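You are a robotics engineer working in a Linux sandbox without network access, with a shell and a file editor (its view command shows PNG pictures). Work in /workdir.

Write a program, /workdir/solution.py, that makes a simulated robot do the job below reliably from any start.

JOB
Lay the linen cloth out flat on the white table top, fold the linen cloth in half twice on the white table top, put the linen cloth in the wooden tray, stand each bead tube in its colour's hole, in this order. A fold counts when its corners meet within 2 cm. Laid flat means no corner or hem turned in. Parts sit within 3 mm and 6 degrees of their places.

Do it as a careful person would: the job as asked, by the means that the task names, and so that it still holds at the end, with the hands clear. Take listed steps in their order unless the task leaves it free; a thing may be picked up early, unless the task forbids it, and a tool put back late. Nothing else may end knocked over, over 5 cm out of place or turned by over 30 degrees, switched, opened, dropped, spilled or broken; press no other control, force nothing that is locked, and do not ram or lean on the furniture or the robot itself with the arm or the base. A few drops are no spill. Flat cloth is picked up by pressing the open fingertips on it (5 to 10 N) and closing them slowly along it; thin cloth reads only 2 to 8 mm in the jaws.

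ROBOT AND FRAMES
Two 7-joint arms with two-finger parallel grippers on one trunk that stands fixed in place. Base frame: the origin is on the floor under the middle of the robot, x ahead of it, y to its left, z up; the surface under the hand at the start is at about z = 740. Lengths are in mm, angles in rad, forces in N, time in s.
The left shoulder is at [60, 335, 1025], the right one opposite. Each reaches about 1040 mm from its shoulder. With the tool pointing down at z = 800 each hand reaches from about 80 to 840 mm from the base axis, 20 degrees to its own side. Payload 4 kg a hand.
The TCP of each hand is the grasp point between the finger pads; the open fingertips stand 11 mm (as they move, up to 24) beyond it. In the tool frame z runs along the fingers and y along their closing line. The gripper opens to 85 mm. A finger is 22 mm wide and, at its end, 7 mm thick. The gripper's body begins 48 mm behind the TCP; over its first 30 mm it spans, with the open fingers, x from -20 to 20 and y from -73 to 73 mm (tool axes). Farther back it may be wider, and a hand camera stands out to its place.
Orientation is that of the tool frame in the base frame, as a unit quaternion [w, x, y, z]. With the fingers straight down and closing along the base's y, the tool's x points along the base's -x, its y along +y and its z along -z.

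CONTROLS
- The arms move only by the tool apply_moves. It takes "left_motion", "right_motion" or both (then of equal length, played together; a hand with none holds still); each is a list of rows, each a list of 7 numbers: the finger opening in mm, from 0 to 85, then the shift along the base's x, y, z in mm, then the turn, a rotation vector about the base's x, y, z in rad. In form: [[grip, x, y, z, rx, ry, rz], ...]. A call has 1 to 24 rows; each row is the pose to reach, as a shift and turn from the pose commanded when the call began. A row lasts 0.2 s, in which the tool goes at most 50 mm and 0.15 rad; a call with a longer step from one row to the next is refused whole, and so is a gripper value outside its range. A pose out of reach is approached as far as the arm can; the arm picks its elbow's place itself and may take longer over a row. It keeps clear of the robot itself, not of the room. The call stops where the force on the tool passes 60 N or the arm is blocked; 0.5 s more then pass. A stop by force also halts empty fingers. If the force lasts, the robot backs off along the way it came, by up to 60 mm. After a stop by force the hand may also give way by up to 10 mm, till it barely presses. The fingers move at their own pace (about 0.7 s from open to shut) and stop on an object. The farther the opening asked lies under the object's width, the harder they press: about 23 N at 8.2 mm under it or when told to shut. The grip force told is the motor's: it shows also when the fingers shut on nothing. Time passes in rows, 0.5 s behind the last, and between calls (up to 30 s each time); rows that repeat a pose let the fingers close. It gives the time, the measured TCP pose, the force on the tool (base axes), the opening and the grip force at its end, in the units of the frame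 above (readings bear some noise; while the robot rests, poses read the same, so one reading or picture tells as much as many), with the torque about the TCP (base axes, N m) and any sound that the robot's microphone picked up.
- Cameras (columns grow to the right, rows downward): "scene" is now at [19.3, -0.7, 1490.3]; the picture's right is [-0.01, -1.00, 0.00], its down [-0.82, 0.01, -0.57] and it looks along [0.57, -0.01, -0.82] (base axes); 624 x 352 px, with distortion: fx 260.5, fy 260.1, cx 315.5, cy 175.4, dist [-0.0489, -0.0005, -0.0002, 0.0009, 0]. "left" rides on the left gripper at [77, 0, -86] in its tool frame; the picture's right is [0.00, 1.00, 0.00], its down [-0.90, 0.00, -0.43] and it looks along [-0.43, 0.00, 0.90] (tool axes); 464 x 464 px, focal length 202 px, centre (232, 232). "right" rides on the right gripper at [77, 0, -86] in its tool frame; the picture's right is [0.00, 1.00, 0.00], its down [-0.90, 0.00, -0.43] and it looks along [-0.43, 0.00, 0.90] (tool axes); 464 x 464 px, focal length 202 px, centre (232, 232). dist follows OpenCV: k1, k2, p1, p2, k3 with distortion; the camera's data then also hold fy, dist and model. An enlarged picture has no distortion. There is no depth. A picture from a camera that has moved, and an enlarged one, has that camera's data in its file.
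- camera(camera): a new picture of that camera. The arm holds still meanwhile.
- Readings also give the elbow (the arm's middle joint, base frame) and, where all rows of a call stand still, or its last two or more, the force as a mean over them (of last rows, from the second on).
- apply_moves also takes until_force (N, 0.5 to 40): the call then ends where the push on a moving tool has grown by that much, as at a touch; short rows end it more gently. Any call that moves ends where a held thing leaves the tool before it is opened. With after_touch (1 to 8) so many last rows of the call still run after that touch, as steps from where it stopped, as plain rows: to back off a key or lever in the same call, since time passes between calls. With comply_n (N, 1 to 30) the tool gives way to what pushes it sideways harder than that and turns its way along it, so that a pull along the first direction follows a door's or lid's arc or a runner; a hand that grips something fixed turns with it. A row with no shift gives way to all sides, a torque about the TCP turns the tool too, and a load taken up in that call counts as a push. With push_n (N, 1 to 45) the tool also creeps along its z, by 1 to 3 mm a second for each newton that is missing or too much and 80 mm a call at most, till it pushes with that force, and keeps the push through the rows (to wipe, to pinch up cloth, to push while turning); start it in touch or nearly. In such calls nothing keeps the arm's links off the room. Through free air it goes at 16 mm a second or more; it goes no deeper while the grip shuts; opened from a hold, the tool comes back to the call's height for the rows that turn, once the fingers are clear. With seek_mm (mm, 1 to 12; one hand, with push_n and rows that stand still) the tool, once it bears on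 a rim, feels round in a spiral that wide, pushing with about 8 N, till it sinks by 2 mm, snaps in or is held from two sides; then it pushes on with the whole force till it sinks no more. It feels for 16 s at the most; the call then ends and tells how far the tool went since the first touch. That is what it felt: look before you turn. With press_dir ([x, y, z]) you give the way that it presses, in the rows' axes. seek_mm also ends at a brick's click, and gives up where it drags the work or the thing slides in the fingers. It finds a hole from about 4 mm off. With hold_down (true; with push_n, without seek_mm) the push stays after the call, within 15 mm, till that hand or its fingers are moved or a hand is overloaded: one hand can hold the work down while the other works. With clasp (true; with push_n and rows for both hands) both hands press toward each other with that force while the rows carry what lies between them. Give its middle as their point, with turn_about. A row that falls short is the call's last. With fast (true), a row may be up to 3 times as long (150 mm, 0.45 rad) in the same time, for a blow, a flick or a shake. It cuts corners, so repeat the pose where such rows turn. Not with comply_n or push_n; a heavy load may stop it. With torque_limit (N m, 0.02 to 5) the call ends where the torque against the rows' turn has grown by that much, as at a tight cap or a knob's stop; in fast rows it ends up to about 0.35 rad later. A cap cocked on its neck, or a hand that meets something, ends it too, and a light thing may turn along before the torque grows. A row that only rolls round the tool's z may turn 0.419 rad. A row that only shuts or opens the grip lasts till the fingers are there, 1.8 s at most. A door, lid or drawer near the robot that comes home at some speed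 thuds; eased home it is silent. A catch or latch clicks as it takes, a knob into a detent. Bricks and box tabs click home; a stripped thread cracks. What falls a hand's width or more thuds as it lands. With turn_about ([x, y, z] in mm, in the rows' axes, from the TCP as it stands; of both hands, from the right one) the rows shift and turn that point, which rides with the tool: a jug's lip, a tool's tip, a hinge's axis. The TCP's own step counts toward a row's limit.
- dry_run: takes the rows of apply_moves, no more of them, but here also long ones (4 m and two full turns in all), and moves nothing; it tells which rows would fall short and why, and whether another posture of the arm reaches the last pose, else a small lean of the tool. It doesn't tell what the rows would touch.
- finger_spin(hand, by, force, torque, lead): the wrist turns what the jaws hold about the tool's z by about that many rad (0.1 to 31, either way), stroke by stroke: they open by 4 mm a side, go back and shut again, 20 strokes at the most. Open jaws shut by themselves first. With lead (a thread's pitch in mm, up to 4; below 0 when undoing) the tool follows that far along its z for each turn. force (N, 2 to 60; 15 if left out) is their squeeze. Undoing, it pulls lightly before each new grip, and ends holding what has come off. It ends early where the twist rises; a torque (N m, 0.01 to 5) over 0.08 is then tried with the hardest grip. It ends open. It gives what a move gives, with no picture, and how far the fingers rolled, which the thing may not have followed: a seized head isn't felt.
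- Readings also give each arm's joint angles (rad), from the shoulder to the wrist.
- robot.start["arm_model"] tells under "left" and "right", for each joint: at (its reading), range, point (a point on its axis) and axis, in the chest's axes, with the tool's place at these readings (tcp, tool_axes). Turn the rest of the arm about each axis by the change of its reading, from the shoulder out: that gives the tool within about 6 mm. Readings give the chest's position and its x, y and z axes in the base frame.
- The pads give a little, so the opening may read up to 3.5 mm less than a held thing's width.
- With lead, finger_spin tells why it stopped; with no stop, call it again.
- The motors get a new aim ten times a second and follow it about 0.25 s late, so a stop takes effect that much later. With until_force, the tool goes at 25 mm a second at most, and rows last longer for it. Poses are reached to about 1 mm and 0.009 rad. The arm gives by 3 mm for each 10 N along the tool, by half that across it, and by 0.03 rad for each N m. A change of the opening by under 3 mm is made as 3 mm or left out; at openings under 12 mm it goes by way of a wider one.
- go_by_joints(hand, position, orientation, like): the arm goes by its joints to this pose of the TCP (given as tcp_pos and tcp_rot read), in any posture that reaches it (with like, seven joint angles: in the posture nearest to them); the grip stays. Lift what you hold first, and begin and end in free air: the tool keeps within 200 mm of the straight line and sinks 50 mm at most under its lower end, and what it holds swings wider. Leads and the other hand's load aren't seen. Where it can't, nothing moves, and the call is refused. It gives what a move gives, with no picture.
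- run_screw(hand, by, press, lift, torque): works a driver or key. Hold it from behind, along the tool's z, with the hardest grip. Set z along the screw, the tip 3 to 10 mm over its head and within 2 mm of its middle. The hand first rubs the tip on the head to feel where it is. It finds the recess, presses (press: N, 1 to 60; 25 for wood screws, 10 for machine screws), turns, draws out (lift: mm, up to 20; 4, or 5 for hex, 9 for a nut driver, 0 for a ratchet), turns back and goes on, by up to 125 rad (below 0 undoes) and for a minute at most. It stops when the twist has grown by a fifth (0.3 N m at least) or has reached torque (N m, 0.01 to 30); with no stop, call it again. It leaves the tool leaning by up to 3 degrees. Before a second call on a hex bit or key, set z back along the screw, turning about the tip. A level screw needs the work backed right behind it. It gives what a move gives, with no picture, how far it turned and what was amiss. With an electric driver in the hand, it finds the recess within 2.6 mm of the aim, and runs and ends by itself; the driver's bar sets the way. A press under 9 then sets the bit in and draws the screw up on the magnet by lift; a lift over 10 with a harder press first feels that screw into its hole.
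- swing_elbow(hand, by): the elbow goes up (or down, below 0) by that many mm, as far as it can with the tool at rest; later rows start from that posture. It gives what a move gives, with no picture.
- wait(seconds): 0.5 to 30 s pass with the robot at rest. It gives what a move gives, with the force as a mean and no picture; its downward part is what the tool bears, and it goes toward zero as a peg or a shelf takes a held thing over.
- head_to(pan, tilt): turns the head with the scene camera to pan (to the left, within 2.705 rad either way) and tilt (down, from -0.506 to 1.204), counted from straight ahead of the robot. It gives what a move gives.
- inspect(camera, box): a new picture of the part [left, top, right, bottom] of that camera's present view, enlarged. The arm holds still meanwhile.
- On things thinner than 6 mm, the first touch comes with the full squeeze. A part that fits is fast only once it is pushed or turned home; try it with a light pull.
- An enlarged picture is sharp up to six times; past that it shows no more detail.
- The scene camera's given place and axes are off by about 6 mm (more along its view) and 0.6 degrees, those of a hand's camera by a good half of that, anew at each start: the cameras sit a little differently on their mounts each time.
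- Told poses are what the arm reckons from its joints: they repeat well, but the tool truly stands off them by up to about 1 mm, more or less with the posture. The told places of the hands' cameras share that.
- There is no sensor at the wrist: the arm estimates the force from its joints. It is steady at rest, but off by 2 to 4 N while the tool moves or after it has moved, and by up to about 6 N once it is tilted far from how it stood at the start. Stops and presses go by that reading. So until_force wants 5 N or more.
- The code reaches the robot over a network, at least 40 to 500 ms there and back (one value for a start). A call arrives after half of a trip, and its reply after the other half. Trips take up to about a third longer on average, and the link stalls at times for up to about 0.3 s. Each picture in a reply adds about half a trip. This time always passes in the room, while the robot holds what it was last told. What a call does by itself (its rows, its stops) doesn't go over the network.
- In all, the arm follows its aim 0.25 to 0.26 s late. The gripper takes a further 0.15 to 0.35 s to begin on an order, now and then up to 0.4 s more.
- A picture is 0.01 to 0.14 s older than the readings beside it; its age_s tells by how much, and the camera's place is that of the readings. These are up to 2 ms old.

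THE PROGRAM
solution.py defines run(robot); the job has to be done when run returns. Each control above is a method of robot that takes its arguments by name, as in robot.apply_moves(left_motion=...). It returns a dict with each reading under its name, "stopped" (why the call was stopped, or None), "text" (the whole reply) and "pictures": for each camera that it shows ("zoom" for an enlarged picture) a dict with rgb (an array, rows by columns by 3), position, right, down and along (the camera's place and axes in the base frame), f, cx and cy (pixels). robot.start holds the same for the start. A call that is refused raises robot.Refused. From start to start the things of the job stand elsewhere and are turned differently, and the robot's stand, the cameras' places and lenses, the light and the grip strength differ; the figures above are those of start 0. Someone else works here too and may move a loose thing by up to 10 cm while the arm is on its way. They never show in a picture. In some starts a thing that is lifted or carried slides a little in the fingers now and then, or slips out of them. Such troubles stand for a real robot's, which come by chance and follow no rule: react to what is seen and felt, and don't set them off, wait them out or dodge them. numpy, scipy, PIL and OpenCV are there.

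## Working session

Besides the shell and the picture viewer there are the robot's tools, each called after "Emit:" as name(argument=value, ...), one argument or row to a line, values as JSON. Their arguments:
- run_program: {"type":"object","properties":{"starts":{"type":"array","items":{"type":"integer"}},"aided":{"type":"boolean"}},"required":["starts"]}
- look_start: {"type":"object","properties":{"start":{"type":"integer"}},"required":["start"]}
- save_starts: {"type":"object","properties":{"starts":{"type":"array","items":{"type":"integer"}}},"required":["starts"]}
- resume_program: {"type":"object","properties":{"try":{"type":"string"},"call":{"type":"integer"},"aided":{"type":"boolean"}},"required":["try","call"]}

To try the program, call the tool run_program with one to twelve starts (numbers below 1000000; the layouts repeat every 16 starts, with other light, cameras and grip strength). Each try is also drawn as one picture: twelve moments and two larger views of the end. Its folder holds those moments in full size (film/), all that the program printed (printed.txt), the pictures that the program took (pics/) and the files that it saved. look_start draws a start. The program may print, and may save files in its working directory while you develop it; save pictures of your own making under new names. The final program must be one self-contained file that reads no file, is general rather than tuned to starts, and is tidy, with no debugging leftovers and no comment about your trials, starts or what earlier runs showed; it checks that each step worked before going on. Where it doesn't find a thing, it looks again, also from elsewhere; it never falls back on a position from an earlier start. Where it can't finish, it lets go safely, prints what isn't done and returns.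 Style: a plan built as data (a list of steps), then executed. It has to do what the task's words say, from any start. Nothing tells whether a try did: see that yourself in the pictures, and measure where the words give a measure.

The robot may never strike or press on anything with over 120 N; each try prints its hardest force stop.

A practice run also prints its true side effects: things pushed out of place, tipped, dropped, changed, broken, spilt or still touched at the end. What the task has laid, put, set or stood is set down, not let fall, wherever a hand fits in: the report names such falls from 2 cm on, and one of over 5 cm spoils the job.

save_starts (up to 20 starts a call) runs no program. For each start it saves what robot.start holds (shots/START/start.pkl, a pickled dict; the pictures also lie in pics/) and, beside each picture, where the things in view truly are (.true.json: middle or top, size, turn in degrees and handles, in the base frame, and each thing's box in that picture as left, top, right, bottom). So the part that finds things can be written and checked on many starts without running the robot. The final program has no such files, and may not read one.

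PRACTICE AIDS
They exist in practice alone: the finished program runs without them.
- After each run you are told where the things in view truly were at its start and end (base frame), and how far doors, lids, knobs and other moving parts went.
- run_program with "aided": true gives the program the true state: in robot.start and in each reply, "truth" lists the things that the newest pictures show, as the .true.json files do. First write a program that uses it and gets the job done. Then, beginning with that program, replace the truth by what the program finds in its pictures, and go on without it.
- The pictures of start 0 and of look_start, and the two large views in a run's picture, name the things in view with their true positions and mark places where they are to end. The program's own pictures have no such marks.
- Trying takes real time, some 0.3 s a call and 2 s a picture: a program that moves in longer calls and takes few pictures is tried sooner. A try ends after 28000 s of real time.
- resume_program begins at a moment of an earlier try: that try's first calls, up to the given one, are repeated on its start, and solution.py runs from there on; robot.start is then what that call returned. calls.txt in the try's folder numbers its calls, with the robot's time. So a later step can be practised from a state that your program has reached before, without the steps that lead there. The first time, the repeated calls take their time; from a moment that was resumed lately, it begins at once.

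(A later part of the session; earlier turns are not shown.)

Emit:
run_program(
  starts=[80,83,86,92,93,94,95,65,70,73,54,58],
  aided=true,
)

```text
start 80: the program ran to its end; ended at 468 s after 189 calls; force stops 0; side effects: none; picture: runs/077_start80/film.png
truly, at the start (base frame, mm): linen cloth middle [776.0, 144.0, 757.0], its own corners [[784.0, 238.0, 745.0], [760.0, 166.0, 742.0], [674.0, 103.0, 766.0], [895.0, 91.0, 741.0]], 34% lying open; white table top top [704.0, -35.0, 740.0], turned -135.0 degrees; wooden tray top [579.0, -111.0, 745.0], turned 63.0 degrees; wooden tray middle [556.0, -100.0, 754.0], turned 63.0 degrees; bead tube middle [415.0, 43.0, 768.0], turned 97.0 degrees; bead tube middle [368.0, -21.0, 768.0], turned 110.0 degrees; bead tube middle [479.0, -244.0, 768.0], turned -166.0 degrees; bead tube middle [319.0, -70.0, 768.0], turned -160.0 degrees
truly, at the end (base frame, mm): linen cloth middle [576.0, -122.0, 756.0], its own corners [[507.0, -158.0, 756.0], [508.0, -167.0, 754.0], [516.0, -170.0, 757.0], [508.0, -159.0, 757.0]], 21% lying open; white table top top [704.0, -35.0, 740.0], turned -135.0 degrees; wooden tray top [579.0, -111.0, 745.0], turned 63.0 degrees; wooden tray middle [557.0, -100.0, 754.0], turned 63.0 degrees; bead tube middle [444.0, -120.0, 774.0], turned 79.0 degrees; bead tube middle [368.0, -21.0, 768.0], turned 110.0 degrees; bead tube middle [624.0, -346.0, 768.0], turned 180.0 degrees; bead tube middle [319.0, -70.0, 768.0], turned -160.0 degrees

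start 83: the program ran to its end; ended at 520 s after 206 calls; force stops 0; side effects: kit cloth is still touched; picture: runs/077_start83/film.png
truly, at the start (base frame, mm): linen cloth middle [661.0, 131.0, 759.0], its own corners [[594.0, 188.0, 759.0], [635.0, 125.0, 741.0], [608.0, 78.0, 741.0], [745.0, 173.0, 741.0]], 23% lying open; white table top top [723.0, -27.0, 740.0], turned -90.0 degrees; wooden tray top [730.0, -102.0, 745.0], turned 121.0 degrees; wooden tray middle [708.0, -115.0, 754.0], turned 121.0 degrees; bead tube middle [702.0, -291.0, 768.0], turned 14.0 degrees; bead tube middle [521.0, -319.0, 768.0], turned 145.0 degrees; bead tube middle [752.0, -297.0, 768.0], turned 27.0 degrees; bead tube middle [510.0, -213.0, 768.0], turned 26.0 degrees; cone holder middle [563.0, 418.0, 774.0], turned -90.0 degrees; tension disc middle [627.0, 418.0, 762.0], turned -90.0 degrees; tension weight middle [679.0, 418.0, 759.0], turned -90.0 degrees; violet cord cone middle [743.0, 418.0, 813.0], turned -90.0 degrees; tension disc middle [561.0, 498.0, 762.0], turned -90.0 degrees; spooler parts board middle [655.0, 458.0, 757.0], turned -90.0 degrees; guide arm middle [654.0, 498.0, 765.0], turned -90.0 degrees; guide mast middle [745.0, 498.0, 835.0], turned -90.0 degrees
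truly, at the end (base frame, mm): linen cloth middle [742.0, -30.0, 915.0], its own corners [[744.0, -91.0, 946.0], [740.0, -104.0, 960.0], [740.0, -106.0, 961.0], [738.0, -91.0, 943.0]], 13% lying open; white table top top [723.0, -27.0, 740.0], turned -90.0 degrees; wooden tray top [730.0, -102.0, 745.0], turned 121.0 degrees; wooden tray middle [708.0, -115.0, 754.0], turned 121.0 degrees; bead tube middle [702.0, -291.0, 768.0], turned 14.0 degrees; bead tube middle [521.0, -319.0, 768.0], turned 145.0 degrees; bead tube middle [752.0, -297.0, 768.0], turned 27.0 degrees; bead tube middle [510.0, -213.0, 768.0], turned 26.0 degrees; violet cord cone middle [743.0, 418.0, 813.0], turned -90.0 degrees; tension weight middle [679.0, 418.0, 759.0], turned -90.0 degrees

start 86: the program ran to its end; ended at 520 s after 209 calls; force stops 0; side effects: none; picture: runs/077_start86/film.png
truly, at the start (base frame, mm): linen cloth middle [598.0, 176.0, 760.0], its own corners [[524.0, 236.0, 767.0], [574.0, 170.0, 743.0], [555.0, 97.0, 741.0], [676.0, 229.0, 741.0]], 23% lying open; white table top top [722.0, 23.0, 740.0], turned -90.0 degrees; wooden tray top [685.0, -103.0, 745.0], turned -87.0 degrees; wooden tray middle [710.0, -102.0, 754.0], turned -87.0 degrees; bead tube middle [778.0, -258.0, 768.0], turned -147.0 degrees; bead tube middle [500.0, -199.0, 768.0], turned 26.0 degrees; bead tube middle [712.0, -270.0, 768.0], turned -119.0 degrees; bead tube middle [520.0, -245.0, 768.0], turned 97.0 degrees
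truly, at the end (base frame, mm): linen cloth middle [622.0, 193.0, 742.0], its own corners [[476.0, 66.0, 742.0], [741.0, 51.0, 757.0], [766.0, 319.0, 750.0], [494.0, 339.0, 741.0]], 97% lying open; white table top top [722.0, 23.0, 740.0], turned -90.0 degrees; wooden tray top [685.0, -103.0, 745.0], turned -87.0 degrees; wooden tray middle [710.0, -102.0, 754.0], turned -87.0 degrees; bead tube middle [778.0, -258.0, 768.0], turned -147.0 degrees; bead tube middle [500.0, -199.0, 768.0], turned 26.0 degrees; bead tube middle [712.0, -270.0, 768.0], turned -119.0 degrees; bead tube middle [520.0, -245.0, 768.0], turned 97.0 degrees; tension disc middle [627.0, 468.0, 762.0], turned -90.0 degrees; tension weight middle [679.0, 468.0, 759.0], turned -90.0 degrees; cone holder middle [563.0, 468.0, 774.0], turned -90.0 degrees; violet cord cone middle [743.0, 468.0, 813.0], turned -90.0 degrees; spooler parts board middle [655.0, 508.0, 757.0], turned -90.0 degrees; guide arm middle [654.0, 548.0, 765.0], turned -90.0 degrees; tension disc middle [561.0, 548.0, 762.0], turned -90.0 degrees; guide mast middle [745.0, 548.0, 835.0], turned -90.0 degrees

start 92: the program ran to its end; ended at 519 s after 223 calls; force stops 0; side effects: none; picture: runs/077_start92/film.png
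truly, at the start (base frame, mm): linen cloth middle [606.0, 96.0, 757.0], its own corners [[546.0, 201.0, 741.0], [580.0, 91.0, 741.0], [572.0, 19.0, 741.0], [670.0, 156.0, 741.0]], 28% lying open; white table top top [673.0, -77.0, 740.0], turned -90.0 degrees; wooden tray top [502.0, -189.0, 745.0], turned -87.0 degrees; wooden tray middle [527.0, -188.0, 754.0], turned -87.0 degrees; bead tube middle [482.0, -351.0, 768.0], turned -8.0 degrees; bead tube middle [419.0, -380.0, 768.0], turned 35.0 degrees; bead tube middle [584.0, -345.0, 768.0], turned -92.0 degrees; bead tube middle [655.0, -383.0, 768.0], turned -34.0 degrees
truly, at the end (base frame, mm): linen cloth middle [659.0, 101.0, 751.0], its own corners [[569.0, 72.0, 746.0], [782.0, 137.0, 746.0], [697.0, 138.0, 741.0], [575.0, 92.0, 741.0]], 34% lying open; white table top top [673.0, -77.0, 740.0], turned -90.0 degrees; wooden tray top [502.0, -189.0, 745.0], turned -87.0 degrees; wooden tray middle [527.0, -188.0, 754.0], turned -87.0 degrees; bead tube middle [482.0, -351.0, 768.0], turned -8.0 degrees; bead tube middle [419.0, -380.0, 768.0], turned 35.0 degrees; bead tube middle [584.0, -345.0, 768.0], turned -92.0 degrees; bead tube middle [655.0, -383.0, 768.0], turned -34.0 degrees; tension disc middle [577.0, 368.0, 762.0], turned -90.0 degrees; cone holder middle [513.0, 368.0, 774.0], turned -90.0 degrees; tension weight middle [629.0, 368.0, 759.0], turned -90.0 degrees; violet cord cone middle [693.0, 368.0, 813.0], turned -90.0 degrees; spooler parts board middle [605.0, 408.0, 757.0], turned -90.0 degrees; guide arm middle [604.0, 448.0, 765.0], turned -90.0 degrees; tension disc middle [511.0, 448.0, 762.0], turned -90.0 degrees; guide mast middle [695.0, 448.0, 835.0], turned -90.0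 degrees

start 93: the program ran to its end; ended at 516 s after 212 calls; force stops 0; side effects: kit cloth is still touched; picture: runs/077_start93/film.png
truly, at the start (base frame, mm): linen cloth middle [705.0, 270.0, 759.0], its own corners [[651.0, 339.0, 750.0], [668.0, 269.0, 743.0], [636.0, 232.0, 741.0], [800.0, 291.0, 741.0]], 24% lying open; white table top top [704.0, 36.0, 740.0], turned -135.0 degrees; wooden tray top [435.0, 55.0, 745.0], turned -52.0 degrees; wooden tray middle [455.0, 70.0, 754.0], turned -52.0 degrees; bead tube middle [355.0, -55.0, 768.0], turned 62.0 degrees; bead tube middle [680.0, 91.0, 768.0], turned 96.0 degrees; bead tube middle [544.0, -165.0, 768.0], turned -112.0 degrees; bead tube middle [597.0, -134.0, 768.0], turned -138.0 degrees
truly, at the end (base frame, mm): linen cloth middle [737.0, 265.0, 744.0], its own corners [[732.0, 179.0, 741.0], [733.0, 181.0, 741.0], [733.0, 176.0, 748.0], [718.0, 179.0, 745.0]], 25% lying open; white table top top [704.0, 36.0, 740.0], turned -135.0 degrees; wooden tray top [435.0, 55.0, 745.0], turned -52.0 degrees; wooden tray middle [455.0, 70.0, 754.0], turned -52.0 degrees; bead tube middle [355.0, -55.0, 768.0], turned 62.0 degrees; bead tube middle [665.0, -19.0, 768.0], turned 89.0 degrees; bead tube middle [544.0, -165.0, 768.0], turned -112.0 degrees; bead tube middle [597.0, -134.0, 768.0], turned -138.0 degrees; cone holder middle [906.0, 463.0, 774.0], turned -135.0 degrees; tension weight middle [988.0, 381.0, 759.0], turned -135.0 degrees; spooler parts board middle [999.0, 426.0, 757.0], turned -135.0 degrees; violet cord cone middle [1033.0, 336.0, 813.0], turned -135.0 degrees; guide arm middle [1027.0, 455.0, 765.0], turned -135.0 degrees; guide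 mast middle [1091.0, 391.0, 835.0], turned -135.0 degrees
truly, parts that move: door turns from 0 (shut) to 100 (open) degrees: 0 at the start, 0 to 0 on the way, 0 at the end

start 94: the program ran to its end; ended at 490 s after 204 calls; force stops 0; side effects: none; picture: runs/077_start94/film.png
truly, at the start (base frame, mm): linen cloth middle [570.0, 117.0, 758.0], its own corners [[493.0, 165.0, 757.0], [534.0, 122.0, 741.0], [550.0, 56.0, 754.0], [650.0, 192.0, 741.0]], 24% lying open; white table top top [673.0, -77.0, 740.0], turned -90.0 degrees; wooden tray top [655.0, -142.0, 745.0], turned -175.0 degrees; wooden tray middle [657.0, -166.0, 754.0], turned -175.0 degrees; bead tube middle [440.0, -317.0, 768.0], turned 3.0 degrees; bead tube middle [694.0, -344.0, 768.0], turned -85.0 degrees; bead tube middle [525.0, -322.0, 768.0], turned 91.0 degrees; bead tube middle [586.0, -379.0, 768.0], turned -142.0 degrees
truly, at the end (base frame, mm): linen cloth middle [648.0, -144.0, 751.0], its own corners [[600.0, -224.0, 758.0], [612.0, -217.0, 747.0], [609.0, -217.0, 746.0], [608.0, -215.0, 745.0]], 26% lying open; white table top top [673.0, -77.0, 740.0], turned -90.0 degrees; wooden tray top [654.0, -142.0, 745.0], turned -175.0 degrees; wooden tray middle [657.0, -167.0, 754.0], turned -175.0 degrees; bead tube middle [734.0, -253.0, 774.0], turned 6.0 degrees; bead tube middle [688.0, -257.0, 774.0], turned -77.0 degrees; bead tube middle [642.0, -261.0, 774.0], turned 97.0 degrees; bead tube middle [596.0, -265.0, 774.0], turned -130.0 degrees; tension disc middle [511.0, 448.0, 762.0], turned -90.0 degrees; cone holder middle [513.0, 368.0, 774.0], turned -90.0 degrees; guide arm middle [604.0, 448.0, 765.0], turned -90.0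 degrees; guide mast middle [695.0, 448.0, 835.0], turned -90.0 degrees; tension disc middle [577.0, 368.0, 762.0], turned -90.0 degrees; spooler parts board middle [605.0, 408.0, 757.0], turned -90.0 degrees; violet cord cone middle [693.0, 368.0, 813.0], turned -90.0 degrees; tension weight middle [629.0, 368.0, 759.0], turned -90.0 degrees

start 95: the program ran to its end; ended at 516 s after 196 calls; force stops 0; side effects: none; picture: runs/077_start95/film.png
truly, at the start (base frame, mm): linen cloth middle [643.0, 272.0, 758.0], its own corners [[610.0, 366.0, 744.0], [607.0, 282.0, 740.0], [595.0, 244.0, 746.0], [739.0, 332.0, 741.0]], 28% lying open; white table top top [722.0, 73.0, 740.0], turned -90.0 degrees; wooden tray top [625.0, 13.0, 745.0], turned 167.0 degrees; wooden tray middle [620.0, -12.0, 754.0], turned 167.0 degrees; bead tube middle [477.0, -177.0, 768.0], turned -67.0 degrees; bead tube middle [558.0, -198.0, 768.0], turned -11.0 degrees; bead tube middle [660.0, -238.0, 768.0], turned -35.0 degrees; bead tube middle [511.0, -239.0, 768.0], turned -113.0 degrees
truly, at the end (base frame, mm): linen cloth middle [627.0, 273.0, 742.0], its own corners [[496.0, 145.0, 741.0], [762.0, 135.0, 750.0], [759.0, 405.0, 745.0], [501.0, 359.0, 741.0]], 88% lying open; white table top top [722.0, 73.0, 740.0], turned -90.0 degrees; wooden tray top [625.0, 12.0, 745.0], turned 167.0 degrees; wooden tray middle [620.0, -12.0, 754.0], turned 167.0 degrees; bead tube middle [477.0, -177.0, 768.0], turned -67.0 degrees; bead tube middle [558.0, -198.0, 768.0], turned -11.0 degrees; bead tube middle [660.0, -238.0, 768.0], turned -35.0 degrees; bead tube middle [511.0, -239.0, 768.0], turned -113.0 degrees; cone holder middle [563.0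, 518.0, 774.0], turned -90.0 degrees; tension disc middle [627.0, 518.0, 762.0], turned -90.0 degrees; violet cord cone middle [743.0, 518.0, 813.0], turned -90.0 degrees; tension weight middle [679.0, 518.0, 759.0], turned -90.0 degrees; spooler parts board middle [655.0, 558.0, 757.0], turned -90.0 degrees; tension disc middle [561.0, 598.0, 762.0], turned -90.0 degrees; guide mast middle [745.0, 598.0, 835.0], turned -90.0 degrees; guide arm middle [654.0, 598.0, 765.0], turned -90.0 degrees

start 65: the program ran to its end; ended at 516 s after 197 calls; force stops 0; side effects: none; picture: runs/077_start65/film.png
truly, at the start (base frame, mm): linen cloth middle [546.0, 195.0, 757.0], its own corners [[469.0, 286.0, 776.0], [521.0, 196.0, 741.0], [511.0, 145.0, 741.0], [631.0, 279.0, 741.0]], 31% lying open; white table top top [672.0, 23.0, 740.0], turned -90.0 degrees; wooden tray top [472.0, -67.0, 745.0], turned -164.0 degrees; wooden tray middle [479.0, -91.0, 754.0], turned -164.0 degrees; bead tube middle [706.0, -60.0, 768.0], turned 85.0 degrees; bead tube middle [492.0, -275.0, 768.0], turned 18.0 degrees; bead tube middle [686.0, -180.0, 768.0], turned 179.0 degrees; bead tube middle [652.0, 47.0, 768.0], turned -178.0 degrees; cone holder middle [513.0, 468.0, 774.0], turned -90.0 degrees; tension disc middle [577.0, 468.0, 762.0], turned -90.0 degrees; violet cord cone middle [693.0, 468.0, 813.0], turned -90.0 degrees; tension weight middle [629.0, 468.0, 759.0], turned -90.0 degrees
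truly, at the end (base frame, mm): linen cloth middle [464.0, -68.0, 749.0], its own corners [[444.0, -156.0, 754.0], [451.0, -154.0, 746.0], [455.0, -159.0, 746.0], [447.0, -159.0, 749.0]], 26% lying open; white table top top [672.0, 23.0, 740.0], turned -90.0 degrees; wooden tray top [472.0, -67.0, 745.0], turned -164.0 degrees; wooden tray middle [479.0, -91.0, 754.0], turned -164.0 degrees; bead tube middle [706.0, -60.0, 768.0], turned 85.0 degrees; bead tube middle [492.0, -275.0, 768.0], turned 18.0 degrees; bead tube middle [686.0, -180.0, 768.0], turned 179.0 degrees; bead tube middle [734.0, -125.0, 768.0], turned 167.0 degrees

start 70: the program ran to its end; ended at 516 s after 210 calls; force stops 0; side effects: kit green is still touched; picture: runs/077_start70/film.png
truly, at the start (base frame, mm): linen cloth middle [598.0, 176.0, 760.0], its own corners [[524.0, 236.0, 767.0], [574.0, 170.0, 743.0], [555.0, 97.0, 741.0], [676.0, 229.0, 741.0]], 23% lying open; white table top top [722.0, 23.0, 740.0], turned -90.0 degrees; wooden tray top [685.0, -103.0, 745.0], turned -87.0 degrees; wooden tray middle [710.0, -102.0, 754.0], turned -87.0 degrees; bead tube middle [778.0, -258.0, 768.0], turned -147.0 degrees; bead tube middle [500.0, -199.0, 768.0], turned 26.0 degrees; bead tube middle [712.0, -270.0, 768.0], turned -119.0 degrees; bead tube middle [520.0, -245.0, 768.0], turned 97.0 degrees; cone holder middle [563.0, 468.0, 774.0], turned -90.0 degrees; tension disc middle [627.0, 468.0, 762.0], turned -90.0 degrees; tension weight middle [679.0, 468.0, 759.0], turned -90.0 degrees; violet cord cone middle [743.0, 468.0, 813.0], turned -90.0 degrees; tension disc middle [561.0, 548.0, 762.0], turned -90.0 degrees; spooler parts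 board middle [655.0, 508.0, 757.0], turned -90.0 degrees
truly, at the end (base frame, mm): linen cloth middle [681.0, -109.0, 751.0], its own corners [[644.0, -192.0, 763.0], [641.0, -191.0, 749.0], [632.0, -180.0, 762.0], [638.0, -187.0, 761.0]], 25% lying open; white table top top [722.0, 23.0, 740.0], turned -90.0 degrees; wooden tray top [685.0, -103.0, 745.0], turned -87.0 degrees; wooden tray middle [710.0, -101.0, 754.0], turned -87.0 degrees; bead tube middle [798.0, -27.0, 774.0], turned -130.0 degrees; bead tube middle [800.0, -72.0, 804.0], turned 28.0 degrees; bead tube middle [712.0, -270.0, 768.0], turned -119.0 degrees; bead tube middle [520.0, -245.0, 768.0], turned 97.0 degrees; cone holder middle [563.0, 468.0, 774.0], turned -90.0 degrees; tension disc middle [561.0, 548.0, 762.0], turned -90.0 degrees; tension disc middle [627.0, 468.0, 762.0], turned -90.0 degrees; guide arm middle [654.0, 548.0, 765.0], turned -90.0 degrees; spooler parts board middle [655.0, 508.0, 757.0], turned -90.0 degrees; tension weight middle [679.0, 468.0, 759.0], turned -90.0 degrees; guide mast middle [745.0, 548.0, 835.0], turned -90.0 degrees; violet cord cone middle [743.0, 468.0, 813.0], turned -90.0 degrees

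start 73: the program ran to its end; ended at 515 s after 197 calls; force stops 0; side effects: none; picture: runs/077_start73/film.png
truly, at the start (base frame, mm): linen cloth middle [646.0, 210.0, 759.0], its own corners [[570.0, 267.0, 770.0], [619.0, 205.0, 743.0], [597.0, 145.0, 741.0], [725.0, 242.0, 741.0]], 24% lying open; white table top top [772.0, 23.0, 740.0], turned -90.0 degrees; wooden tray top [619.0, -59.0, 745.0], turned -88.0 degrees; wooden tray middle [644.0, -59.0, 754.0], turned -88.0 degrees; bead tube middle [613.0, -240.0, 768.0], turned -176.0 degrees; bead tube middle [538.0, -281.0, 768.0], turned 158.0 degrees; bead tube middle [722.0, -238.0, 768.0], turned 44.0 degrees; bead tube middle [526.0, -231.0, 768.0], turned -52.0 degrees; cone holder middle [613.0, 468.0, 774.0], turned -90.0 degrees; tension disc middle [677.0, 468.0, 762.0], turned -90.0 degrees; tension weight middle [729.0, 468.0, 759.0], turned -90.0 degrees
truly, at the end (base frame, mm): linen cloth middle [642.0, 200.0, 743.0], its own corners [[729.0, 320.0, 741.0], [528.0, 351.0, 741.0], [499.0, 80.0, 742.0], [768.0, 70.0, 741.0]], 84% lying open; white table top top [772.0, 23.0, 740.0], turned -90.0 degrees; wooden tray top [620.0, -60.0, 745.0], turned -89.0 degrees; wooden tray middle [645.0, -60.0, 754.0], turned -89.0 degrees; bead tube middle [613.0, -240.0, 768.0], turned -176.0 degrees; bead tube middle [538.0, -281.0, 768.0], turned 158.0 degrees; bead tube middle [722.0, -238.0, 768.0], turned 44.0 degrees; bead tube middle [526.0, -231.0, 768.0], turned -52.0 degrees; cone holder middle [613.0, 468.0, 774.0], turned -90.0 degrees; tension disc middle [611.0, 548.0, 762.0], turned -90.0 degrees; tension disc middle [677.0, 468.0, 762.0], turned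 -90.0 degrees; guide arm middle [704.0, 548.0, 765.0], turned -90.0 degrees; spooler parts board middle [705.0, 508.0, 757.0], turned -90.0 degrees; tension weight middle [729.0, 468.0, 759.0], turned -90.0 degrees; guide mast middle [795.0, 548.0, 835.0], turned -90.0 degrees; violet cord cone middle [793.0, 468.0, 813.0], turned -90.0 degrees

start 54: the program ran to its end; ended at 517 s after 208 calls; force stops 0; side effects: kit blue is still touched; picture: runs/077_start54/film.png
truly, at the start (base frame, mm): linen cloth middle [598.0, 176.0, 760.0], its own corners [[524.0, 236.0, 767.0], [574.0, 170.0, 743.0], [555.0, 97.0, 741.0], [676.0, 229.0, 741.0]], 23% lying open; white table top top [722.0, 23.0, 740.0], turned -90.0 degrees; wooden tray top [685.0, -103.0, 745.0], turned -87.0 degrees; wooden tray middle [710.0, -102.0, 754.0], turned -87.0 degrees; bead tube middle [778.0, -258.0, 768.0], turned -147.0 degrees; bead tube middle [500.0, -199.0, 768.0], turned 26.0 degrees; bead tube middle [712.0, -270.0, 768.0], turned -119.0 degrees; bead tube middle [520.0, -245.0, 768.0], turned 97.0 degrees; cone holder middle [563.0, 468.0, 774.0], turned -90.0 degrees; tension disc middle [627.0, 468.0, 762.0], turned -90.0 degrees; tension weight middle [679.0, 468.0, 759.0], turned -90.0 degrees; violet cord cone middle [743.0, 468.0, 813.0], turned -90.0 degrees
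truly, at the end (base frame, mm): linen cloth middle [679.0, -117.0, 751.0], its own corners [[629.0, -191.0, 749.0], [630.0, -187.0, 746.0], [627.0, -185.0, 754.0], [625.0, -189.0, 749.0]], 25% lying open; white table top top [722.0, 23.0, 740.0], turned -90.0 degrees; wooden tray top [685.0, -103.0, 745.0], turned -87.0 degrees; wooden tray middle [710.0, -102.0, 754.0], turned -87.0 degrees; bead tube middle [798.0, -28.0, 774.0], turned -131.0 degrees; bead tube middle [801.0, -73.0, 774.0], turned 28.0 degrees; bead tube middle [803.0, -120.0, 774.0], turned -108.0 degrees; bead tube middle [520.0, -245.0, 768.0], turned 97.0 degrees; cone holder middle [563.0, 468.0, 774.0], turned -90.0 degrees; tension disc middle [561.0, 548.0, 762.0], turned -90.0 degrees; tension disc middle [627.0, 468.0, 762.0], turned -90.0 degrees; guide arm middle [654.0, 548.0, 765.0], turned -90.0 degrees; spooler parts board middle [655.0, 508.0, 757.0], turned -90.0 degrees; tension weight middle [679.0, 468.0, 759.0], turned -90.0 degrees; guide mast middle [745.0, 548.0, 835.0], turned -90.0 degrees; violet cord cone middle [743.0, 468.0, 813.0], turned -90.0 degrees

start 58: the program ran to its end; ended at 515 s after 201 calls; force stops 0; side effects: none; picture: runs/077_start58/film.png
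truly, at the start (base frame, mm): linen cloth middle [604.0, 204.0, 757.0], its own corners [[540.0, 278.0, 748.0], [564.0, 204.0, 742.0], [576.0, 160.0, 750.0], [706.0, 233.0, 741.0]], 29% lying open; white table top top [672.0, 23.0, 740.0], turned -90.0 degrees; wooden tray top [716.0, -61.0, 745.0], turned 75.0 degrees; wooden tray middle [692.0, -55.0, 754.0], turned 75.0 degrees; bead tube middle [459.0, -109.0, 768.0], turned -103.0 degrees; bead tube middle [460.0, -243.0, 768.0], turned 63.0 degrees; bead tube middle [595.0, -246.0, 768.0], turned -107.0 degrees; bead tube middle [418.0, -44.0, 768.0], turned 67.0 degrees; cone holder middle [513.0, 468.0, 774.0], turned -90.0 degrees; tension disc middle [577.0, 468.0, 762.0], turned -90.0 degrees; tension weight middle [629.0, 468.0, 759.0], turned -90.0 degrees; violet cord cone middle [693.0, 468.0, 813.0], turned -90.0 degrees; spooler parts board middle [605.0, 508.0, 757.0], turned -90.0 degrees; tension disc middle [511.0, 548.0, 762.0], turned -90.0 degrees; guide arm middle [604.0, 548.0, 765.0], turned -90.0 degrees; guide mast middle [695.0, 548.0, 835.0], turned -90.0 degrees
truly, at the end (base frame, mm): linen cloth middle [703.0, -55.0, 753.0], its own corners [[640.0, -112.0, 749.0], [643.0, -105.0, 747.0], [637.0, -74.0, 746.0], [639.0, -123.0, 746.0]], 25% lying open; white table top top [672.0, 23.0, 740.0], turned -90.0 degrees; wooden tray top [716.0, -61.0, 745.0], turned 75.0 degrees; wooden tray middle [692.0, -55.0, 754.0], turned 75.0 degrees; bead tube middle [585.0, -98.0, 774.0], turned -111.0 degrees; bead tube middle [597.0, -53.0, 774.0], turned 78.0 degrees; bead tube middle [609.0, -9.0, 774.0], turned -86.0 degrees; bead tube middle [418.0, -44.0, 768.0], turned 67.0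 degrees; cone holder middle [513.0, 468.0, 774.0], turned -90.0 degrees; tension disc middle [511.0, 548.0, 762.0], turned -90.0 degrees; tension disc middle [577.0, 468.0, 762.0], turned -90.0 degrees; guide arm middle [604.0, 548.0, 765.0], turned -90.0 degrees; guide mast middle [695.0, 548.0, 835.0], turned -90.0 degrees; violet cord cone middle [693.0, 468.0, 813.0], turned -90.0 degrees; tension weight middle [629.0, 468.0, 759.0], turned -90.0 degrees; spooler parts board middle [605.0, 508.0, 757.0], turned -90.0 degrees
```

```bash
cd /workdir; for s in 80 83 86 92 93 94 95 65 70 73 54 58; do echo == $s; grep -E 'STOPPED|SHORT|Could|Not done|While|Traceback|before pat|aloft|in tray' runs/077_start$s/log.txt | cut -c1-170; done; python3 /tmp/t52.py 077
```

```text
== 80
[107 271s]   before pat {'10': 9, '20': 15, '21': 6, '30': 9, '31': 7, '32': 11}
[144 372s]   aloft {'10': 3, '20': 12, '21': 11, '30': 7, '31': 9, '32': 15} [0.6 0.4]
[153 396s]   in tray 3.3614101515011043 0.8696336329295162 [ 3.  -6.2] {'10': 9, '20': 15, '21': 9, '30': 2, '31': 9, '32': 14} 779.0
[169 425s] Could not stand the orange tube in its hole: the orange tube does not sit in its hole.
[173 433s] Could not stand the orange tube in its hole: the orange tube does not stand where it was seen.
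[178 443s] Could not stand the orange tube in its hole: the orange tube does not stand where it was seen.
[183 453s] Could not stand the orange tube in its hole: the orange tube does not stand where it was seen.
[188 464s] Could not stand the orange tube in its hole: the orange tube does not stand where it was seen.
[189 468s] Not done: stand the orange tube in its hole; stand the green tube in its hole; stand the blue tube in its hole; stand the pink tube in its hole.
== 83
[30 70s] STOPPED stopped in row 16 (left hand): the arm was blocked (arm near the other arm); the commanded pose is now the measured one
[181 446s]   before pat {'10': 16, '20': 18, '21': 5, '30': 8, '31': 15, '32': 15}
== 86
== 92
[115 259s] Could not fold the cloth in half again: the fold is not trim.
[211 488s] STOPPED stopped in row 22 (right hand): the held thing left the tool; the commanded pose is now the measured one
== 93
[200 481s]   before pat {'10': 3, '20': 11, '21': 10, '30': 18, '31': 18, '32': 23}
== 94
[112 284s]   before pat {'10': 18, '20': 17, '21': 16, '30': 17, '31': 18, '32': 3}
[139 365s]   aloft {'10': 16, '20': 17, '21': 10, '30': 19, '31': 9, '32': 2} [-0.6  0.4]
[147 386s]   in tray 1.7706108397046165 1.0341750586673286 [-5.8 -1.2] {'10': 17, '20': 16, '21': 3, '30': 17, '31': 5, '32': 2} 774.0
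== 95
[179 472s] SHORT ['left hand out of reach, approached as far as the arm can: row 15 (row 15: the arm would meet the other arm; short by 9.0 mm and 0.017 rad)', 'right han
[180 474s] SHORT ['right hand out of reach, approached as far as the arm can: row 1 (row 1: the arm would meet the other arm; short by 33.0 mm and 0.017 rad)']
== 65
[98 240s] Could not fold the cloth in half: the ridge did not run along the cloth's middle.
[167 424s]   before pat {'10': 9, '20': 10, '21': 3, '30': 8, '31': 9, '32': 10}
[193 506s]   aloft {'10': 11, '20': 10, '21': 8, '30': 2, '31': 9, '32': 9} [-0.1  0.1]
== 70
[151 373s]   before pat {'10': 7, '20': 11, '21': 12, '30': 11, '31': 11, '32': 7}
[178 448s]   aloft {'10': 10, '20': 8, '21': 9, '30': 9, '31': 9, '32': 1} [-0.3 -0.4]
[186 468s]   in tray -6.9802459916528505 1.017335752131355 [-5.  -7.4] {'10': 14, '20': 17, '21': 19, '30': 8, '31': 13, '32': 9} 772.0
== 73
[36 86s] SHORT ['right hand out of reach, approached as far as the arm can: row 2 (row 2: joint 4 at its end (1 is at the shoulder); short by 8.0 mm and 0.035 rad)']
== 54
[132 330s]   before pat {'10': 3, '20': 11, '21': 12, '30': 3, '31': 4, '32': 10}
[159 410s]   aloft {'10': 5, '20': 2, '21': 4, '30': 3, '31': 6, '32': 4} [-0.1 -0.6]
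[167 431s]   in tray 1.1938708634958743 0.972346501348764 [ -4.  -11.1] {'10': 5, '20': 7, '21': 9, '30': 4, '31': 7, '32': 6} 769.0
== 58
[120 308s]   before pat {'10': 2, '20': 34, '21': 34, '30': 12, '31': 13, '32': 30}
[147 392s]   aloft {'10': 10, '20': 35, '21': 27, '30': 17, '31': 27, '32': 52} [0.5 0.5]
[156 427s]   in tray 0.5801731108015531 1.0169209494865874 [-12.1  -0.5] {'10': 8, '20': 38, '21': 32, '30': 11, '31': 18, '32': 49} 775.0
077 54 table [[-1, 0], [1, 0], [-4, 3], [-1, -2]] 5/9  tray [[-2, 1], [2, -1], [-3, -3], [0, -5]] 6/9 z [1.0, 4.0, 9.0, 4.0] 1.19 0.97
077 58 table [[0, 1], [0, -1], [-29, 10], [12, 3]] 41/41  tray [[-4, 1], [4, -1], [-32, -14], [15, 1]] 49/49 z [2.0, 4.0, 1.0, 1.0] 0.58 1.02
077 70 table [[-2, 2], [2, -2], [-8, -4], [-8, -7]] 11/11  tray [[-1, -1], [1, 1], [-12, -10], [-5, -4]] 16/19 z [4.0, 18.0, 17.0, 16.0] -6.98 1.02
077 80 table [[1, 2], [-1, -2], [-3, -1], [-5, -7]] 11/11  tray [[-1, 4], [1, -4], [-7, -8], [-7, -9]] 15/15 z [12.0, 9.0, 12.0, 11.0] 3.36 0.87
077 94 table [[1, 1], [-1, -1], [2, 7], [11, -3]] 12/15  tray [[-1, 0], [1, 0], [1, 3], [6, -9]] 13/17 z [0.0, 1.0, 2.0, 13.0] 1.77 1.03
```

```bash
cd /workdir; cat src/k_tubes.py; sed -n '/STEP stand the orange/,$p' runs/077_start80/log.txt | cut -c1-200
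```

```text
# ---------------------------------------------------------------- the bead tubes

TUBE_HAND = "right"
HOLD_HEIGHT = 44.       # above the tube's foot
CARRY_CLEARANCE = 7.
TUBE_GRIP = 10.


def tube_pose(bench, p, foot_z, lean, opening):
    """A pose that holds a tube standing here, with that lean and with room for the fingers."""
    out = outward(TUBE_HAND, p)
    for twist in sorted(np.arange(-1.4, 1.5, .2), key=abs):
        pose = holding(p, foot_z, out + twist, lean)
        if pose.at(z=850).reach < FULL_REACH + 15 and bench.has_room(pose, opening, 2.):
            return pose
    return None


def holding(p, foot_z, yaw, lean):
    pose = Pose(TUBE_HAND, at_height(p, foot_z + HOLD_HEIGHT), yaw, lean * heading(yaw))
    return replace(pose, tip=pose.tip + 9 * pose.axes[:, 2])


def lean_for(*places):
    """How far the hand has to lean to hold a tube at each of these places."""
    poses = [level_pose(TUBE_HAND, p, CAP_Z, outward(TUBE_HAND, p)) for p in places]
    if None in poses:
        raise Trouble("a tube's place is out of reach")
    return max(norm(pose.lean) for pose in poses)


def see_cap(bench, colour, p):
    """Middle of the cap near p, if a tube stands upright on the table there."""
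    view = bench.arms.close_view(TUBE_HAND, around(p, CAP_Z, 55))
    guess = spot_cap(view, colour, p, 45)
    cap = None if guess is None else measure_cap(view, colour, guess)
    print("cap", colour, cap and (cap[0] - p, round(cap[1], 2)))  #D
    return cap[0] if cap and abs(cap[1] - CAP_RADIUS) < 1. else None


def route(bench, start, goal):
    """A way for a tube's foot that keeps low over the open table, as points with their heights."""
    cell = 10.
    grid = np.stack(np.meshgrid(*(np.arange(-20, size + 21, cell) for size in TABLE_SIZE), indexing="ij"), -1)
    places = bench.table.point(grid[..., :1], grid[..., 1:])
    over_well = bench.tray.inside(places) > -18
    floor = np.maximum(bench.top_at(places, 27.), np.where(over_well, RACK_Z, TABLE_Z))
    toll = 1 + (floor - TABLE_Z) / 7 + 6 * over_well + 12 * ~bench.table.holds(places, 22) \
        + 30 * (np.linalg.norm(places - SHOULDER[TUBE_HAND][:2], axis=-1) > max(norm(p - SHOULDER[TUBE_HAND][:2]) for p in (start, goal)) + 25)
    first, last = (np.unravel_index(np.linalg.norm(places - p, axis=-1).argmin(), floor.shape) for p in (start, goal))
    came_from, queue = {}, [(0., last, last)]
    while first not in came_from:
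        cost, here, before = heapq.heappop(queue)
        if here not in came_from:
            came_from[here] = before
            for dx, dy in np.ndindex(3, 3):
                there = (here[0] + dx - 1, here[1] + dy - 1)
                if 0 <= there[0] < floor.shape[0] and 0 <= there[1] < floor.shape[1]:
                    heapq.heappush(queue, (cost + toll[there] * np.hypot(dx - 1, dy - 1), there, here))
    cells = [first]
    while cells[-1] != last:
        cells.append(came_from[cells[-1]])
    points = gaussian_filter1d(np.array([start, *(places[c] for c in cells), goal]), 1, axis=0, mode="nearest")
    points[0], points[-1] = start, goal
    heights = maximum_filter1d([floor[c] for c in (first, *cells, last)], 3) + CARRY_CLEARANCE
    return np.column_stack([points, heights])[sorted({*range(0, len(points), 2), len(points) - 1})]


def pick_tube(bench, colour):
    """Take the standing tube in the fingers; gives where it stands."""
    arms = bench.arms
    tube = bench.tubes.pop(colour, None)
    if tube is None:
        tube = bench.search(partial(bench.tube_in, colour=colour))
    if tube is None:
        raise Trouble(f"the {colour} tube was not found")
    lean = lean_for(tube, bench.tray.hole(colour))
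    arms.travel(holding(tube, TABLE_Z + 60, outward(TUBE_HAND, tube), lean), opening=60)
    tube = see_cap(bench, colour, tube)
    if tube is None or bench.tray.distance(tube) < 0:
        raise Trouble(f"the {colour} tube does not stand where it was seen")
    pose = tube_pose(bench, tube, TABLE_Z, lean, 44) or tube_pose(bench, tube, TABLE_Z, lean + .3, 36)
    if pose is None:
        raise Trouble(f"there is no room for the fingers round the {colour} tube")
    arms.move(*[pose.at(z=CAP_Z + 14)] * 2, opening=44)
    if arms.move(pose, until_force=7):
        raise Trouble(f"the fingers met something beside the {colour} tube")
    arms.grip([TUBE_HAND], TUBE_GRIP)
    if not 16 < arms.gap(TUBE_HAND) < 28:
        raise Trouble(f"the fingers did not get the {colour} tube")
    return tube


def carry_tube(bench, start, goal):
    """Take the held tube, low over the table, to just above the goal."""
    now = bench.arms.pose(TUBE_HAND)
    lean = norm(now.lean)
    end = tube_pose(bench, goal, HOLE_FLOOR_Z, lean, 34) or holding(goal, HOLE_FLOOR_Z, outward(TUBE_HAND, goal), lean)
    way = route(bench, start, goal)
    twists = np.linspace(now.twist, end.twist, len(way))
    bench.arms.move(*(holding(p, p[2], outward(TUBE_HAND, p) + twist, lean) for p, twist in zip(way, twists)), step=32)


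def set_tube_down(bench):
    """Lower the held tube till it stands, and let go of it."""
    arms = bench.arms
    now = arms.pose(TUBE_HAND)
    arms.move(now.at(z=TABLE_Z + HOLD_HEIGHT - 14), step=5, until_force=6)
    arms.grip([TUBE_HAND], 40)
    arms.rise([TUBE_HAND], 60)


def free_spot(bench, near):
    """The nearest place on the table, off the lane, with room all round for the fingers."""
    places = bench.table.point(*np.mgrid[400:TABLE_SIZE[0] - 50:10, 50:TABLE_SIZE[1] - 50:10].reshape(2, -1, 1))
    free = (bench.top_at(places, 55.) == 0) & (bench.tray.distance(places) > 105)
    reach = np.linalg.norm(places - SHOULDER[TUBE_HAND][:2], axis=1)
    return places[np.argmin(np.linalg.norm(places - near, axis=1) + 3 * np.maximum(reach - 690, 0) + 1000 * ~free)]


def put_tube_aside(bench):
    """Stand the held tube on the nearest free place; gives that place."""
    here = bench.arms.pose(TUBE_HAND).tip[:2]
    spot = free_spot(bench, here)
    carry_tube(bench, here, spot)
    set_tube_down(bench)
    return spot


def stand_aside(bench, colours):
    for colour in colours:
        bench.arms.park("left")
        pick_tube(bench, colour)
        bench.tubes[colour] = put_tube_aside(bench)


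def clear_lane(bench):
    """Stand the tubes that are in the cloth's way aside. True if there were any."""
    limit = bench.lane() + CLOTH_SIDE / 2 + 50, 470
    in_way = [colour for colour, tube in bench.tubes.items() if np.all(bench.table.place(tube) < limit)]
    stand_aside(bench, in_way)
    return bool(in_way)


def bring_over_hole(bench, colour, start):
    """Carry the held tube to its hole, wherever the tray has got to; gives the hole's middle."""
    arms = bench.arms
    for _ in range(4):
        hole = bench.tray.hole(colour)
        carry_tube(bench, start, hole)
        ring = measure_ring(arms.close_view(TUBE_HAND, around(hole, RACK_Z, 50)), colour, hole)
        print("ring", None if ring is None else ring - hole)  #D
        if ring is not None:
            return ring
        tray = bench.tray_in(arms.view(TUBE_HAND)) or bench.tray_in(arms.close_view("scene", around(hole, RACK_Z, 230)))
        if tray and norm(tray.hole(colour) - hole) < 3:
            return tray.hole(colour)
        bench.tray, start = tray or bench.tray, hole
    raise Trouble(f"the {colour} hole was not seen")


def sits_in_hole(bench, colour):
    """Whether the tube's cap shows over its hole, at the height that it has there."""
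    view, hole = bench.look_over(), bench.tray.hole(colour)
    cap = spot_cap(view, colour, hole, 45, z=HOLE_FLOOR_Z + TUBE_HEIGHT)
    print("sits", cap is not None and cap - hole)  #D
    if cap is not None and norm(cap - hole) < 7:
        bench.placed.add(colour)
        bench.tubes[colour] = hole
    return colour in bench.placed


def stand_tube(bench, colour):
    arms = bench.arms
    if not bench.setbacks[colour, "let go"]:
        bench.look_over()
    elif sits_in_hole(bench, colour):
        return
    hole = bring_over_hole(bench, colour, pick_tube(bench, colour))
    now = arms.pose(TUBE_HAND)
    seated = holding(hole, HOLE_FLOOR_Z, now.yaw, norm(now.lean))
    bench.setbacks[colour, "let go"] += 1
    arms.move(*[hover(seated, RACK_Z - HOLE_FLOOR_Z + 6)] * 2)
    arms.move(hover(seated, -3), step=5, until_force=6)
    print("down", arms.pose(TUBE_HAND).tip - seated.tip)  #D
    if arms.pose(TUBE_HAND).tip[2] > seated.tip[2] + 12:
        arms.rows({TUBE_HAND: [[TUBE_GRIP, 0, 0, 0, 0, 0, 0]] * 3}, push_n=9, seek_mm=6, press_dir=DOWN, until_force=40)
        print("seek", arms.pose(TUBE_HAND).tip - seated.tip)  #D
    if arms.pose(TUBE_HAND).tip[2] > seated.tip[2] + 17:
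        arms.rise([TUBE_HAND], 12)
        raise Trouble(f"the {colour} tube did not go into its hole")
    arms.grip([TUBE_HAND], 36)
    arms.rise([TUBE_HAND], 50)
    if not sits_in_hole(bench, colour):
        raise Trouble(f"the {colour} tube does not sit in its hole")


[153 396s] STEP stand the orange tube in its hole
[157 406s] cap orange (array([-0.5,  1. ]), 12.07)
[162 415s] ring [1.  0.2]
[164 419s] down [0.1 0.3 0.2]
[169 425s] sits [ 0. 45.]
[169 425s] Could not stand the orange tube in its hole: the orange tube does not sit in its hole.
[169 425s] STEP stand the orange tube in its hole
[171 425s] sits [ 0. 45.]
[173 433s] cap orange (array([  8.3, -26.4]), 11.9)
[173 433s] Could not stand the orange tube in its hole: the orange tube does not stand where it was seen.
[174 437s] STEP stand the orange tube in its hole
[176 437s] sits [ 0. 45.]
[178 443s] cap orange (array([  7.7, -26.2]), 11.89)
[178 443s] Could not stand the orange tube in its hole: the orange tube does not stand where it was seen.
[179 448s] STEP stand the orange tube in its hole
[181 448s] sits [ 0. 45.]
[183 453s] cap orange (array([  8. , -26.2]), 11.9)
[183 453s] Could not stand the orange tube in its hole: the orange tube does not stand where it was seen.
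[184 458s] STEP stand the orange tube in its hole
[186 458s] sits [ 0. 45.]
[188 464s] cap orange (array([  7.8, -26.3]), 11.92)
[188 464s] Could not stand the orange tube in its hole: the orange tube does not stand where it was seen.
[189 468s] Not done: stand the orange tube in its hole; stand the green tube in its hole; stand the blue tube in its hole; stand the pink tube in its hole.
```

```bash
cd /workdir; sh dev/b2.sh 077 | cut -c1-900 | grep -E '== (86|95|73|83|93|65|70)'; awk '/STEP fold the cloth in half$/{f=1} f{print} /not trim/{if(f)exit}' runs/077_start92/log.txt | cut -c1-200;  awk '/STEP fold the cloth in half again/{f=1} f{print} /STEP put/{if(f)exit}' runs/077_start58/log.txt | cut -c1-200; grep -n "def spot_cap" -A22 src/d_things.py; grep -n "def look_over" -A22 src/g_bench.py; ls runs/077_start80/*.pkl | sed -n '/d16/p'; python3 dev/view.py 4 460x420 runs/077_start80/d169*.pkl runs/077_start80/d153*.pkl runs/077_start92/d107*.pkl runs/077_start92/d115*.pkl $(ls runs/077_start58/*snap.pkl | head -3) runs/077_start58/d130_*.pkl
```

```text
== 65: -> 0.31  |-> 0.31  |toward l c3@1 a92 r c2@1 a76|-> 0.67  |away l c0@2 a88 r c1@2 a96|-> 0.91  |ss-> 0.96 FLAT |Could not fold the cloth in half: the ridge did not run alon|-> 0.78  |ss-> 0.89  |ss-> 1.0 FLAT |-> 0.51  |-> 0.5  |-> 0.27  |-> 0.24  |CAP|
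== 70: -> 0.23  |away l c3@35 a88 r c2@0 a87|-> 0.5  |away l c0@3 a92 r c3@3 a91|-> 0.71  |away l c1@2 a92 r c0@2 a90|-> 0.77  |away l c2@2 a85 r c1@7 a69|-> 0.93  |ss-> 0.99 FLAT |-> 0.53  |-> 0.5  |-> 0.26  |-> 0.25  |-> 0.25  |CAP|
== 73: -> 0.24  |away l c0@9 a55 r c3@31 a81|-> 0.48  |away l c0@3 a89 r c3@1 a82|-> 0.68  |away l c1@2 a88 r c0@2 a85|-> 0.79  |away l c2@3 a90 r c1@5 a145|-> 0.81  |ss-> 0.87  |ss-> 0.81  |away l c3@1 a88 r c2@2 a73|-> 0.8  |ss-> 0.88  |ss-> 0.86  |away l c0@39 a81 r c3@4 a94|-> 0.81  |ssCAP|
== 83: -> 0.23  |away l c3@9 a62 r c2@2 a81|TROUBLE a move was stopped: stopped in row 16 (left hand): t|-> 0.23  |toward l c0@8 a35 r c2@68 a113|-> 0.45  |away l c3@0 a90 r c2@5 a88|-> 0.59  |away l c0@2 a91 r c3@1 a96|-> 0.81  |away l c1@1 a90 r c0@3 a93|-> 0.87  |ss-> 0.93  |ss-> 0.98 FLAT |ss-> 0.97 FLAT |-> 0.53  |-> 0.49  |-> 0.27  |-> 0.27  |CAP|
== 86: -> 0.23  |away l c3@34 a89 r c2@1 a85|-> 0.48  |away l c0@1 a92 r c2@41 a103|-> 0.39  |toward l c0@4 a55 r c3@1 a87|-> 0.44  |away l c2@8 a91 r c1@3 a93|-> 0.35  |kite l c2@1 a84|-> 0.28  |away l c2@3 a37 r c1@2 a92|-> 0.37  |away l c1@3 a87 r c0@6 a59|-> 0.39  |toward l c2@4 a59 r c0@30 a122|-> 0.4  |away l c2@1 a62 r c1@4 a95|-> 0.82  |ss-> 0.94  |ss-> 0.97 FLAT |CAP|
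== 93: -> 0.24  |-> 0.24  |away l c3@27 a58 r c2@2 a85|-> 0.57  |toward l c0@67 a89 r c1@2 a91|-> 0.74  |toward l c0@5 a86 r c1@2 a86|-> 0.87  |ss-> 0.89  |ss-> 0.93  |ss-> 0.92  |away l c2@3 a84 r c1@2 a89|-> 0.96 FLAT |ss-> 0.98 FLAT |-> 0.49  |-> 0.5  |-> 0.25  |CAP|
== 95: -> 0.28  |away l c3@2 a90 r c2@79 a89|-> 0.72  |away l c0@3 a90 r c3@2 a96|-> 0.87  |away l c1@4 a99 r c0@3 a94|-> 0.73  |away l c0@1 a73 r c3@26 a79|-> 0.74  |away l c3@32 a67 r c2@1 a95|-> 0.85  |ss-> 0.9  |ss-> 0.89  |away l c2@0 a90 r c1@1 a89|-> 0.86  |ss-> 0.89  |ss-> 0.92  |ssCAP|
[92 198s] STEP fold the cloth in half
[96 214s] pinched [('left', 2.0), ('right', 2.5)]
[99 215s]   tent [2.0, 2.5] seen [[104.0, 101.0], [100.0, 106.0]] true [ -98.9 -100.4  105.7  104.1] [-137.4  137.6  136.6 -131.6]
[107 237s] STATE area 0.5 open 0.53  [[33, 44, 6], [308, 45, 3], [314, 51, 5], [37, 44, 2]]
[107 237s]   frame [283.6 136.3 279.3 136.4] fill 0.99 split 0 {'21': 9, '30': 6}
[107 237s] STEP fold the cloth in half again
[107 237s]   frame [283.6 136.3 279.3 136.4] fill 0.99 split 0 {'21': 9, '30': 6}
[107 237s]   end [[34.0, 179.0], [31.0, 43.0], [315.0, 45.0], [313.0, 181.0]] [[33, 44, 6], [308, 45, 3], [314, 51, 5], [37, 44, 2]]
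[107 237s]   slide 1.57 [173.2 111.9] [165.  108.7]
[115 259s] STATE area 0.46 open 0.5  [[233, -20, -22], [232, 245, 4], [227, 250, 5], [231, -16, -22]]
[115 259s]   frame [265.9 138.2 259.7 138.6] fill 0.96 split 47 {'21': 7, '30': 4}
[115 259s] Could not fold the cloth in half again: the fold is not trim.
[97 245s] STEP fold the cloth in half again
[97 245s]   frame [277.1 138.  278.5 138.1] fill 0.98 split 0 {'10': 4, '32': 6}
[97 245s]   end [[11.0, 182.0], [14.0, 44.0], [291.0, 45.0], [290.0, 183.0]] [[290, 46, 4], [292, 48, 1], [19, 48, 4], [16, 43, 5]]
[97 245s]   slide 1.55 [151.5 113.3] [165.  106.9]
[105 270s] STATE area 0.45 open 0.47  [[237, 245, 4], [235, 247, 1], [226, -4, -25], [232, -15, -21]]
[105 270s]   frame [257.9 137.8 251.8 138.6] fill 0.97 split 0 {'10': 4, '32': 13}
[105 270s]   end [[95.0, -32.0], [234.0, -30.0], [238.0, 247.0], [100.0, 247.0]] [[237, 245, 4], [235, 247, 1], [226, -4, -25], [232, -15, -21]]
[112 293s]    [2.0, 1.6] [[229, 238, 4], [227, 239, 1], [229, -11, -24], [224, -27, 11]]
[115 300s]   far corner [235.6 231.6] (array([228.2, 235.3]), 91) [[230, 237, 4], [228, 237, 1], [217, 162, 38], [225, 186, 86]]
[117 302s]    [2.0, 1.6] [[230, 237, 3], [229, 237, 1], [209, 204, 12], [219, 223, 32]]
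[120 308s]    [22.0, 21.6] [[229, 238, 3], [228, 238, 1], [213, 208, 6], [222, 236, 12]]
[120 308s]   before pat {'10': 2, '20': 34, '21': 34, '30': 12, '31': 13, '32': 30}
[130 336s] STATE area 0.24 open 0.25  [[230, 238, 2], [228, 238, 1], [219, 209, 4], [226, 250, 1]]
[130 336s]   frame [139.8 133.2 140.7 137.4] fill 0.95 split 0 {'10': 2, '20': 31, '21': 31, '30': 13, '31': 12, '32': 42}
[130 336s] STEP put the cloth in the tray
96:def spot_cap(view, colour, middle, half, allowed=None, z=CAP_Z):
97-    """Roughly where a cap of this colour is: the best round spot of its size, or None."""
98-    image, places = view.from_above(middle, half, z, 1.5)
99-    radius = np.hypot(*np.mgrid[-12:13, -12:13]) * 1.5
100-    x, y = np.mgrid[-12:13, -12:13]
101-    away = unit(middle - view.position[:2])
102-    inside = radius < CAP_RADIUS - 1
103-    around = (radius > CAP_RADIUS + 1) & (radius < CAP_RADIUS + 6) & (x * away[0] + y * away[1] > -5)
104-    match = cv2.filter2D(tint(image, HUES[colour], 16), -1, (inside / inside.sum() - around / around.sum()).astype(np.float32))
105-    if allowed is not None:
106-        match = match * allowed(places)
107-    return places[np.unravel_index(match.argmax(), match.shape)] if match.max() > .11 else None
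108-
109-
110-def measure_cap(view, colour, guess):
111-    """Middle and radius of a cap's top, from the part of its rim that faces away from the camera."""
112-    away = guess - view.position[:2]
113-    spread = 1.7 if norm(away) > CAP_RADIUS else np.pi
114-    for _ in range(2):
115-        rim = rim_points(view, guess, CAP_Z, (CAP_RADIUS - 4.5, CAP_RADIUS + 4.5), HUES[colour],
116-                         bearing(away) + np.linspace(-spread, spread, 60))
117-        if len(rim) < 24:
118-            return None
76:    def look_over(self):
77-        """Find the tray again, and such tubes as show; gives the view."""
78-        def find(view):
79-            tray = self.tray_in(view)
80-            if tray is None and (wood := find_wood(view, self.table)) is not None:
81-                tray = find_tray(self.arms.close_view(view.camera, around(wood, RACK_Z, 170)), wood, 170)
82-            if tray is None:
83-                return None
84-            self.tray = tray
85-            seen = {colour: tray.hole(colour) if colour in self.placed else self.tube_in(view, colour) for colour in HUES}
86-            self.tubes = {colour: tube for colour, tube in seen.items() if tube is not None}
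87-            return view
88-        view = self.search(find)
89-        if view is None:
90-            raise Trouble("the tray was not found")
91-        return view
92-
93-
94-def find_the_table(bench):
95-    arms = bench.arms
96-    for hand in HANDS:
97-        arms.reset(hand)
98-    for head in (None, (0., .85), (.35, .95), (-.35, .95)):
runs/077_start80/d162_bring_over_hole.pkl
runs/077_start80/d168_look_over.pkl
runs/077_start80/d169_look_over.pkl
```

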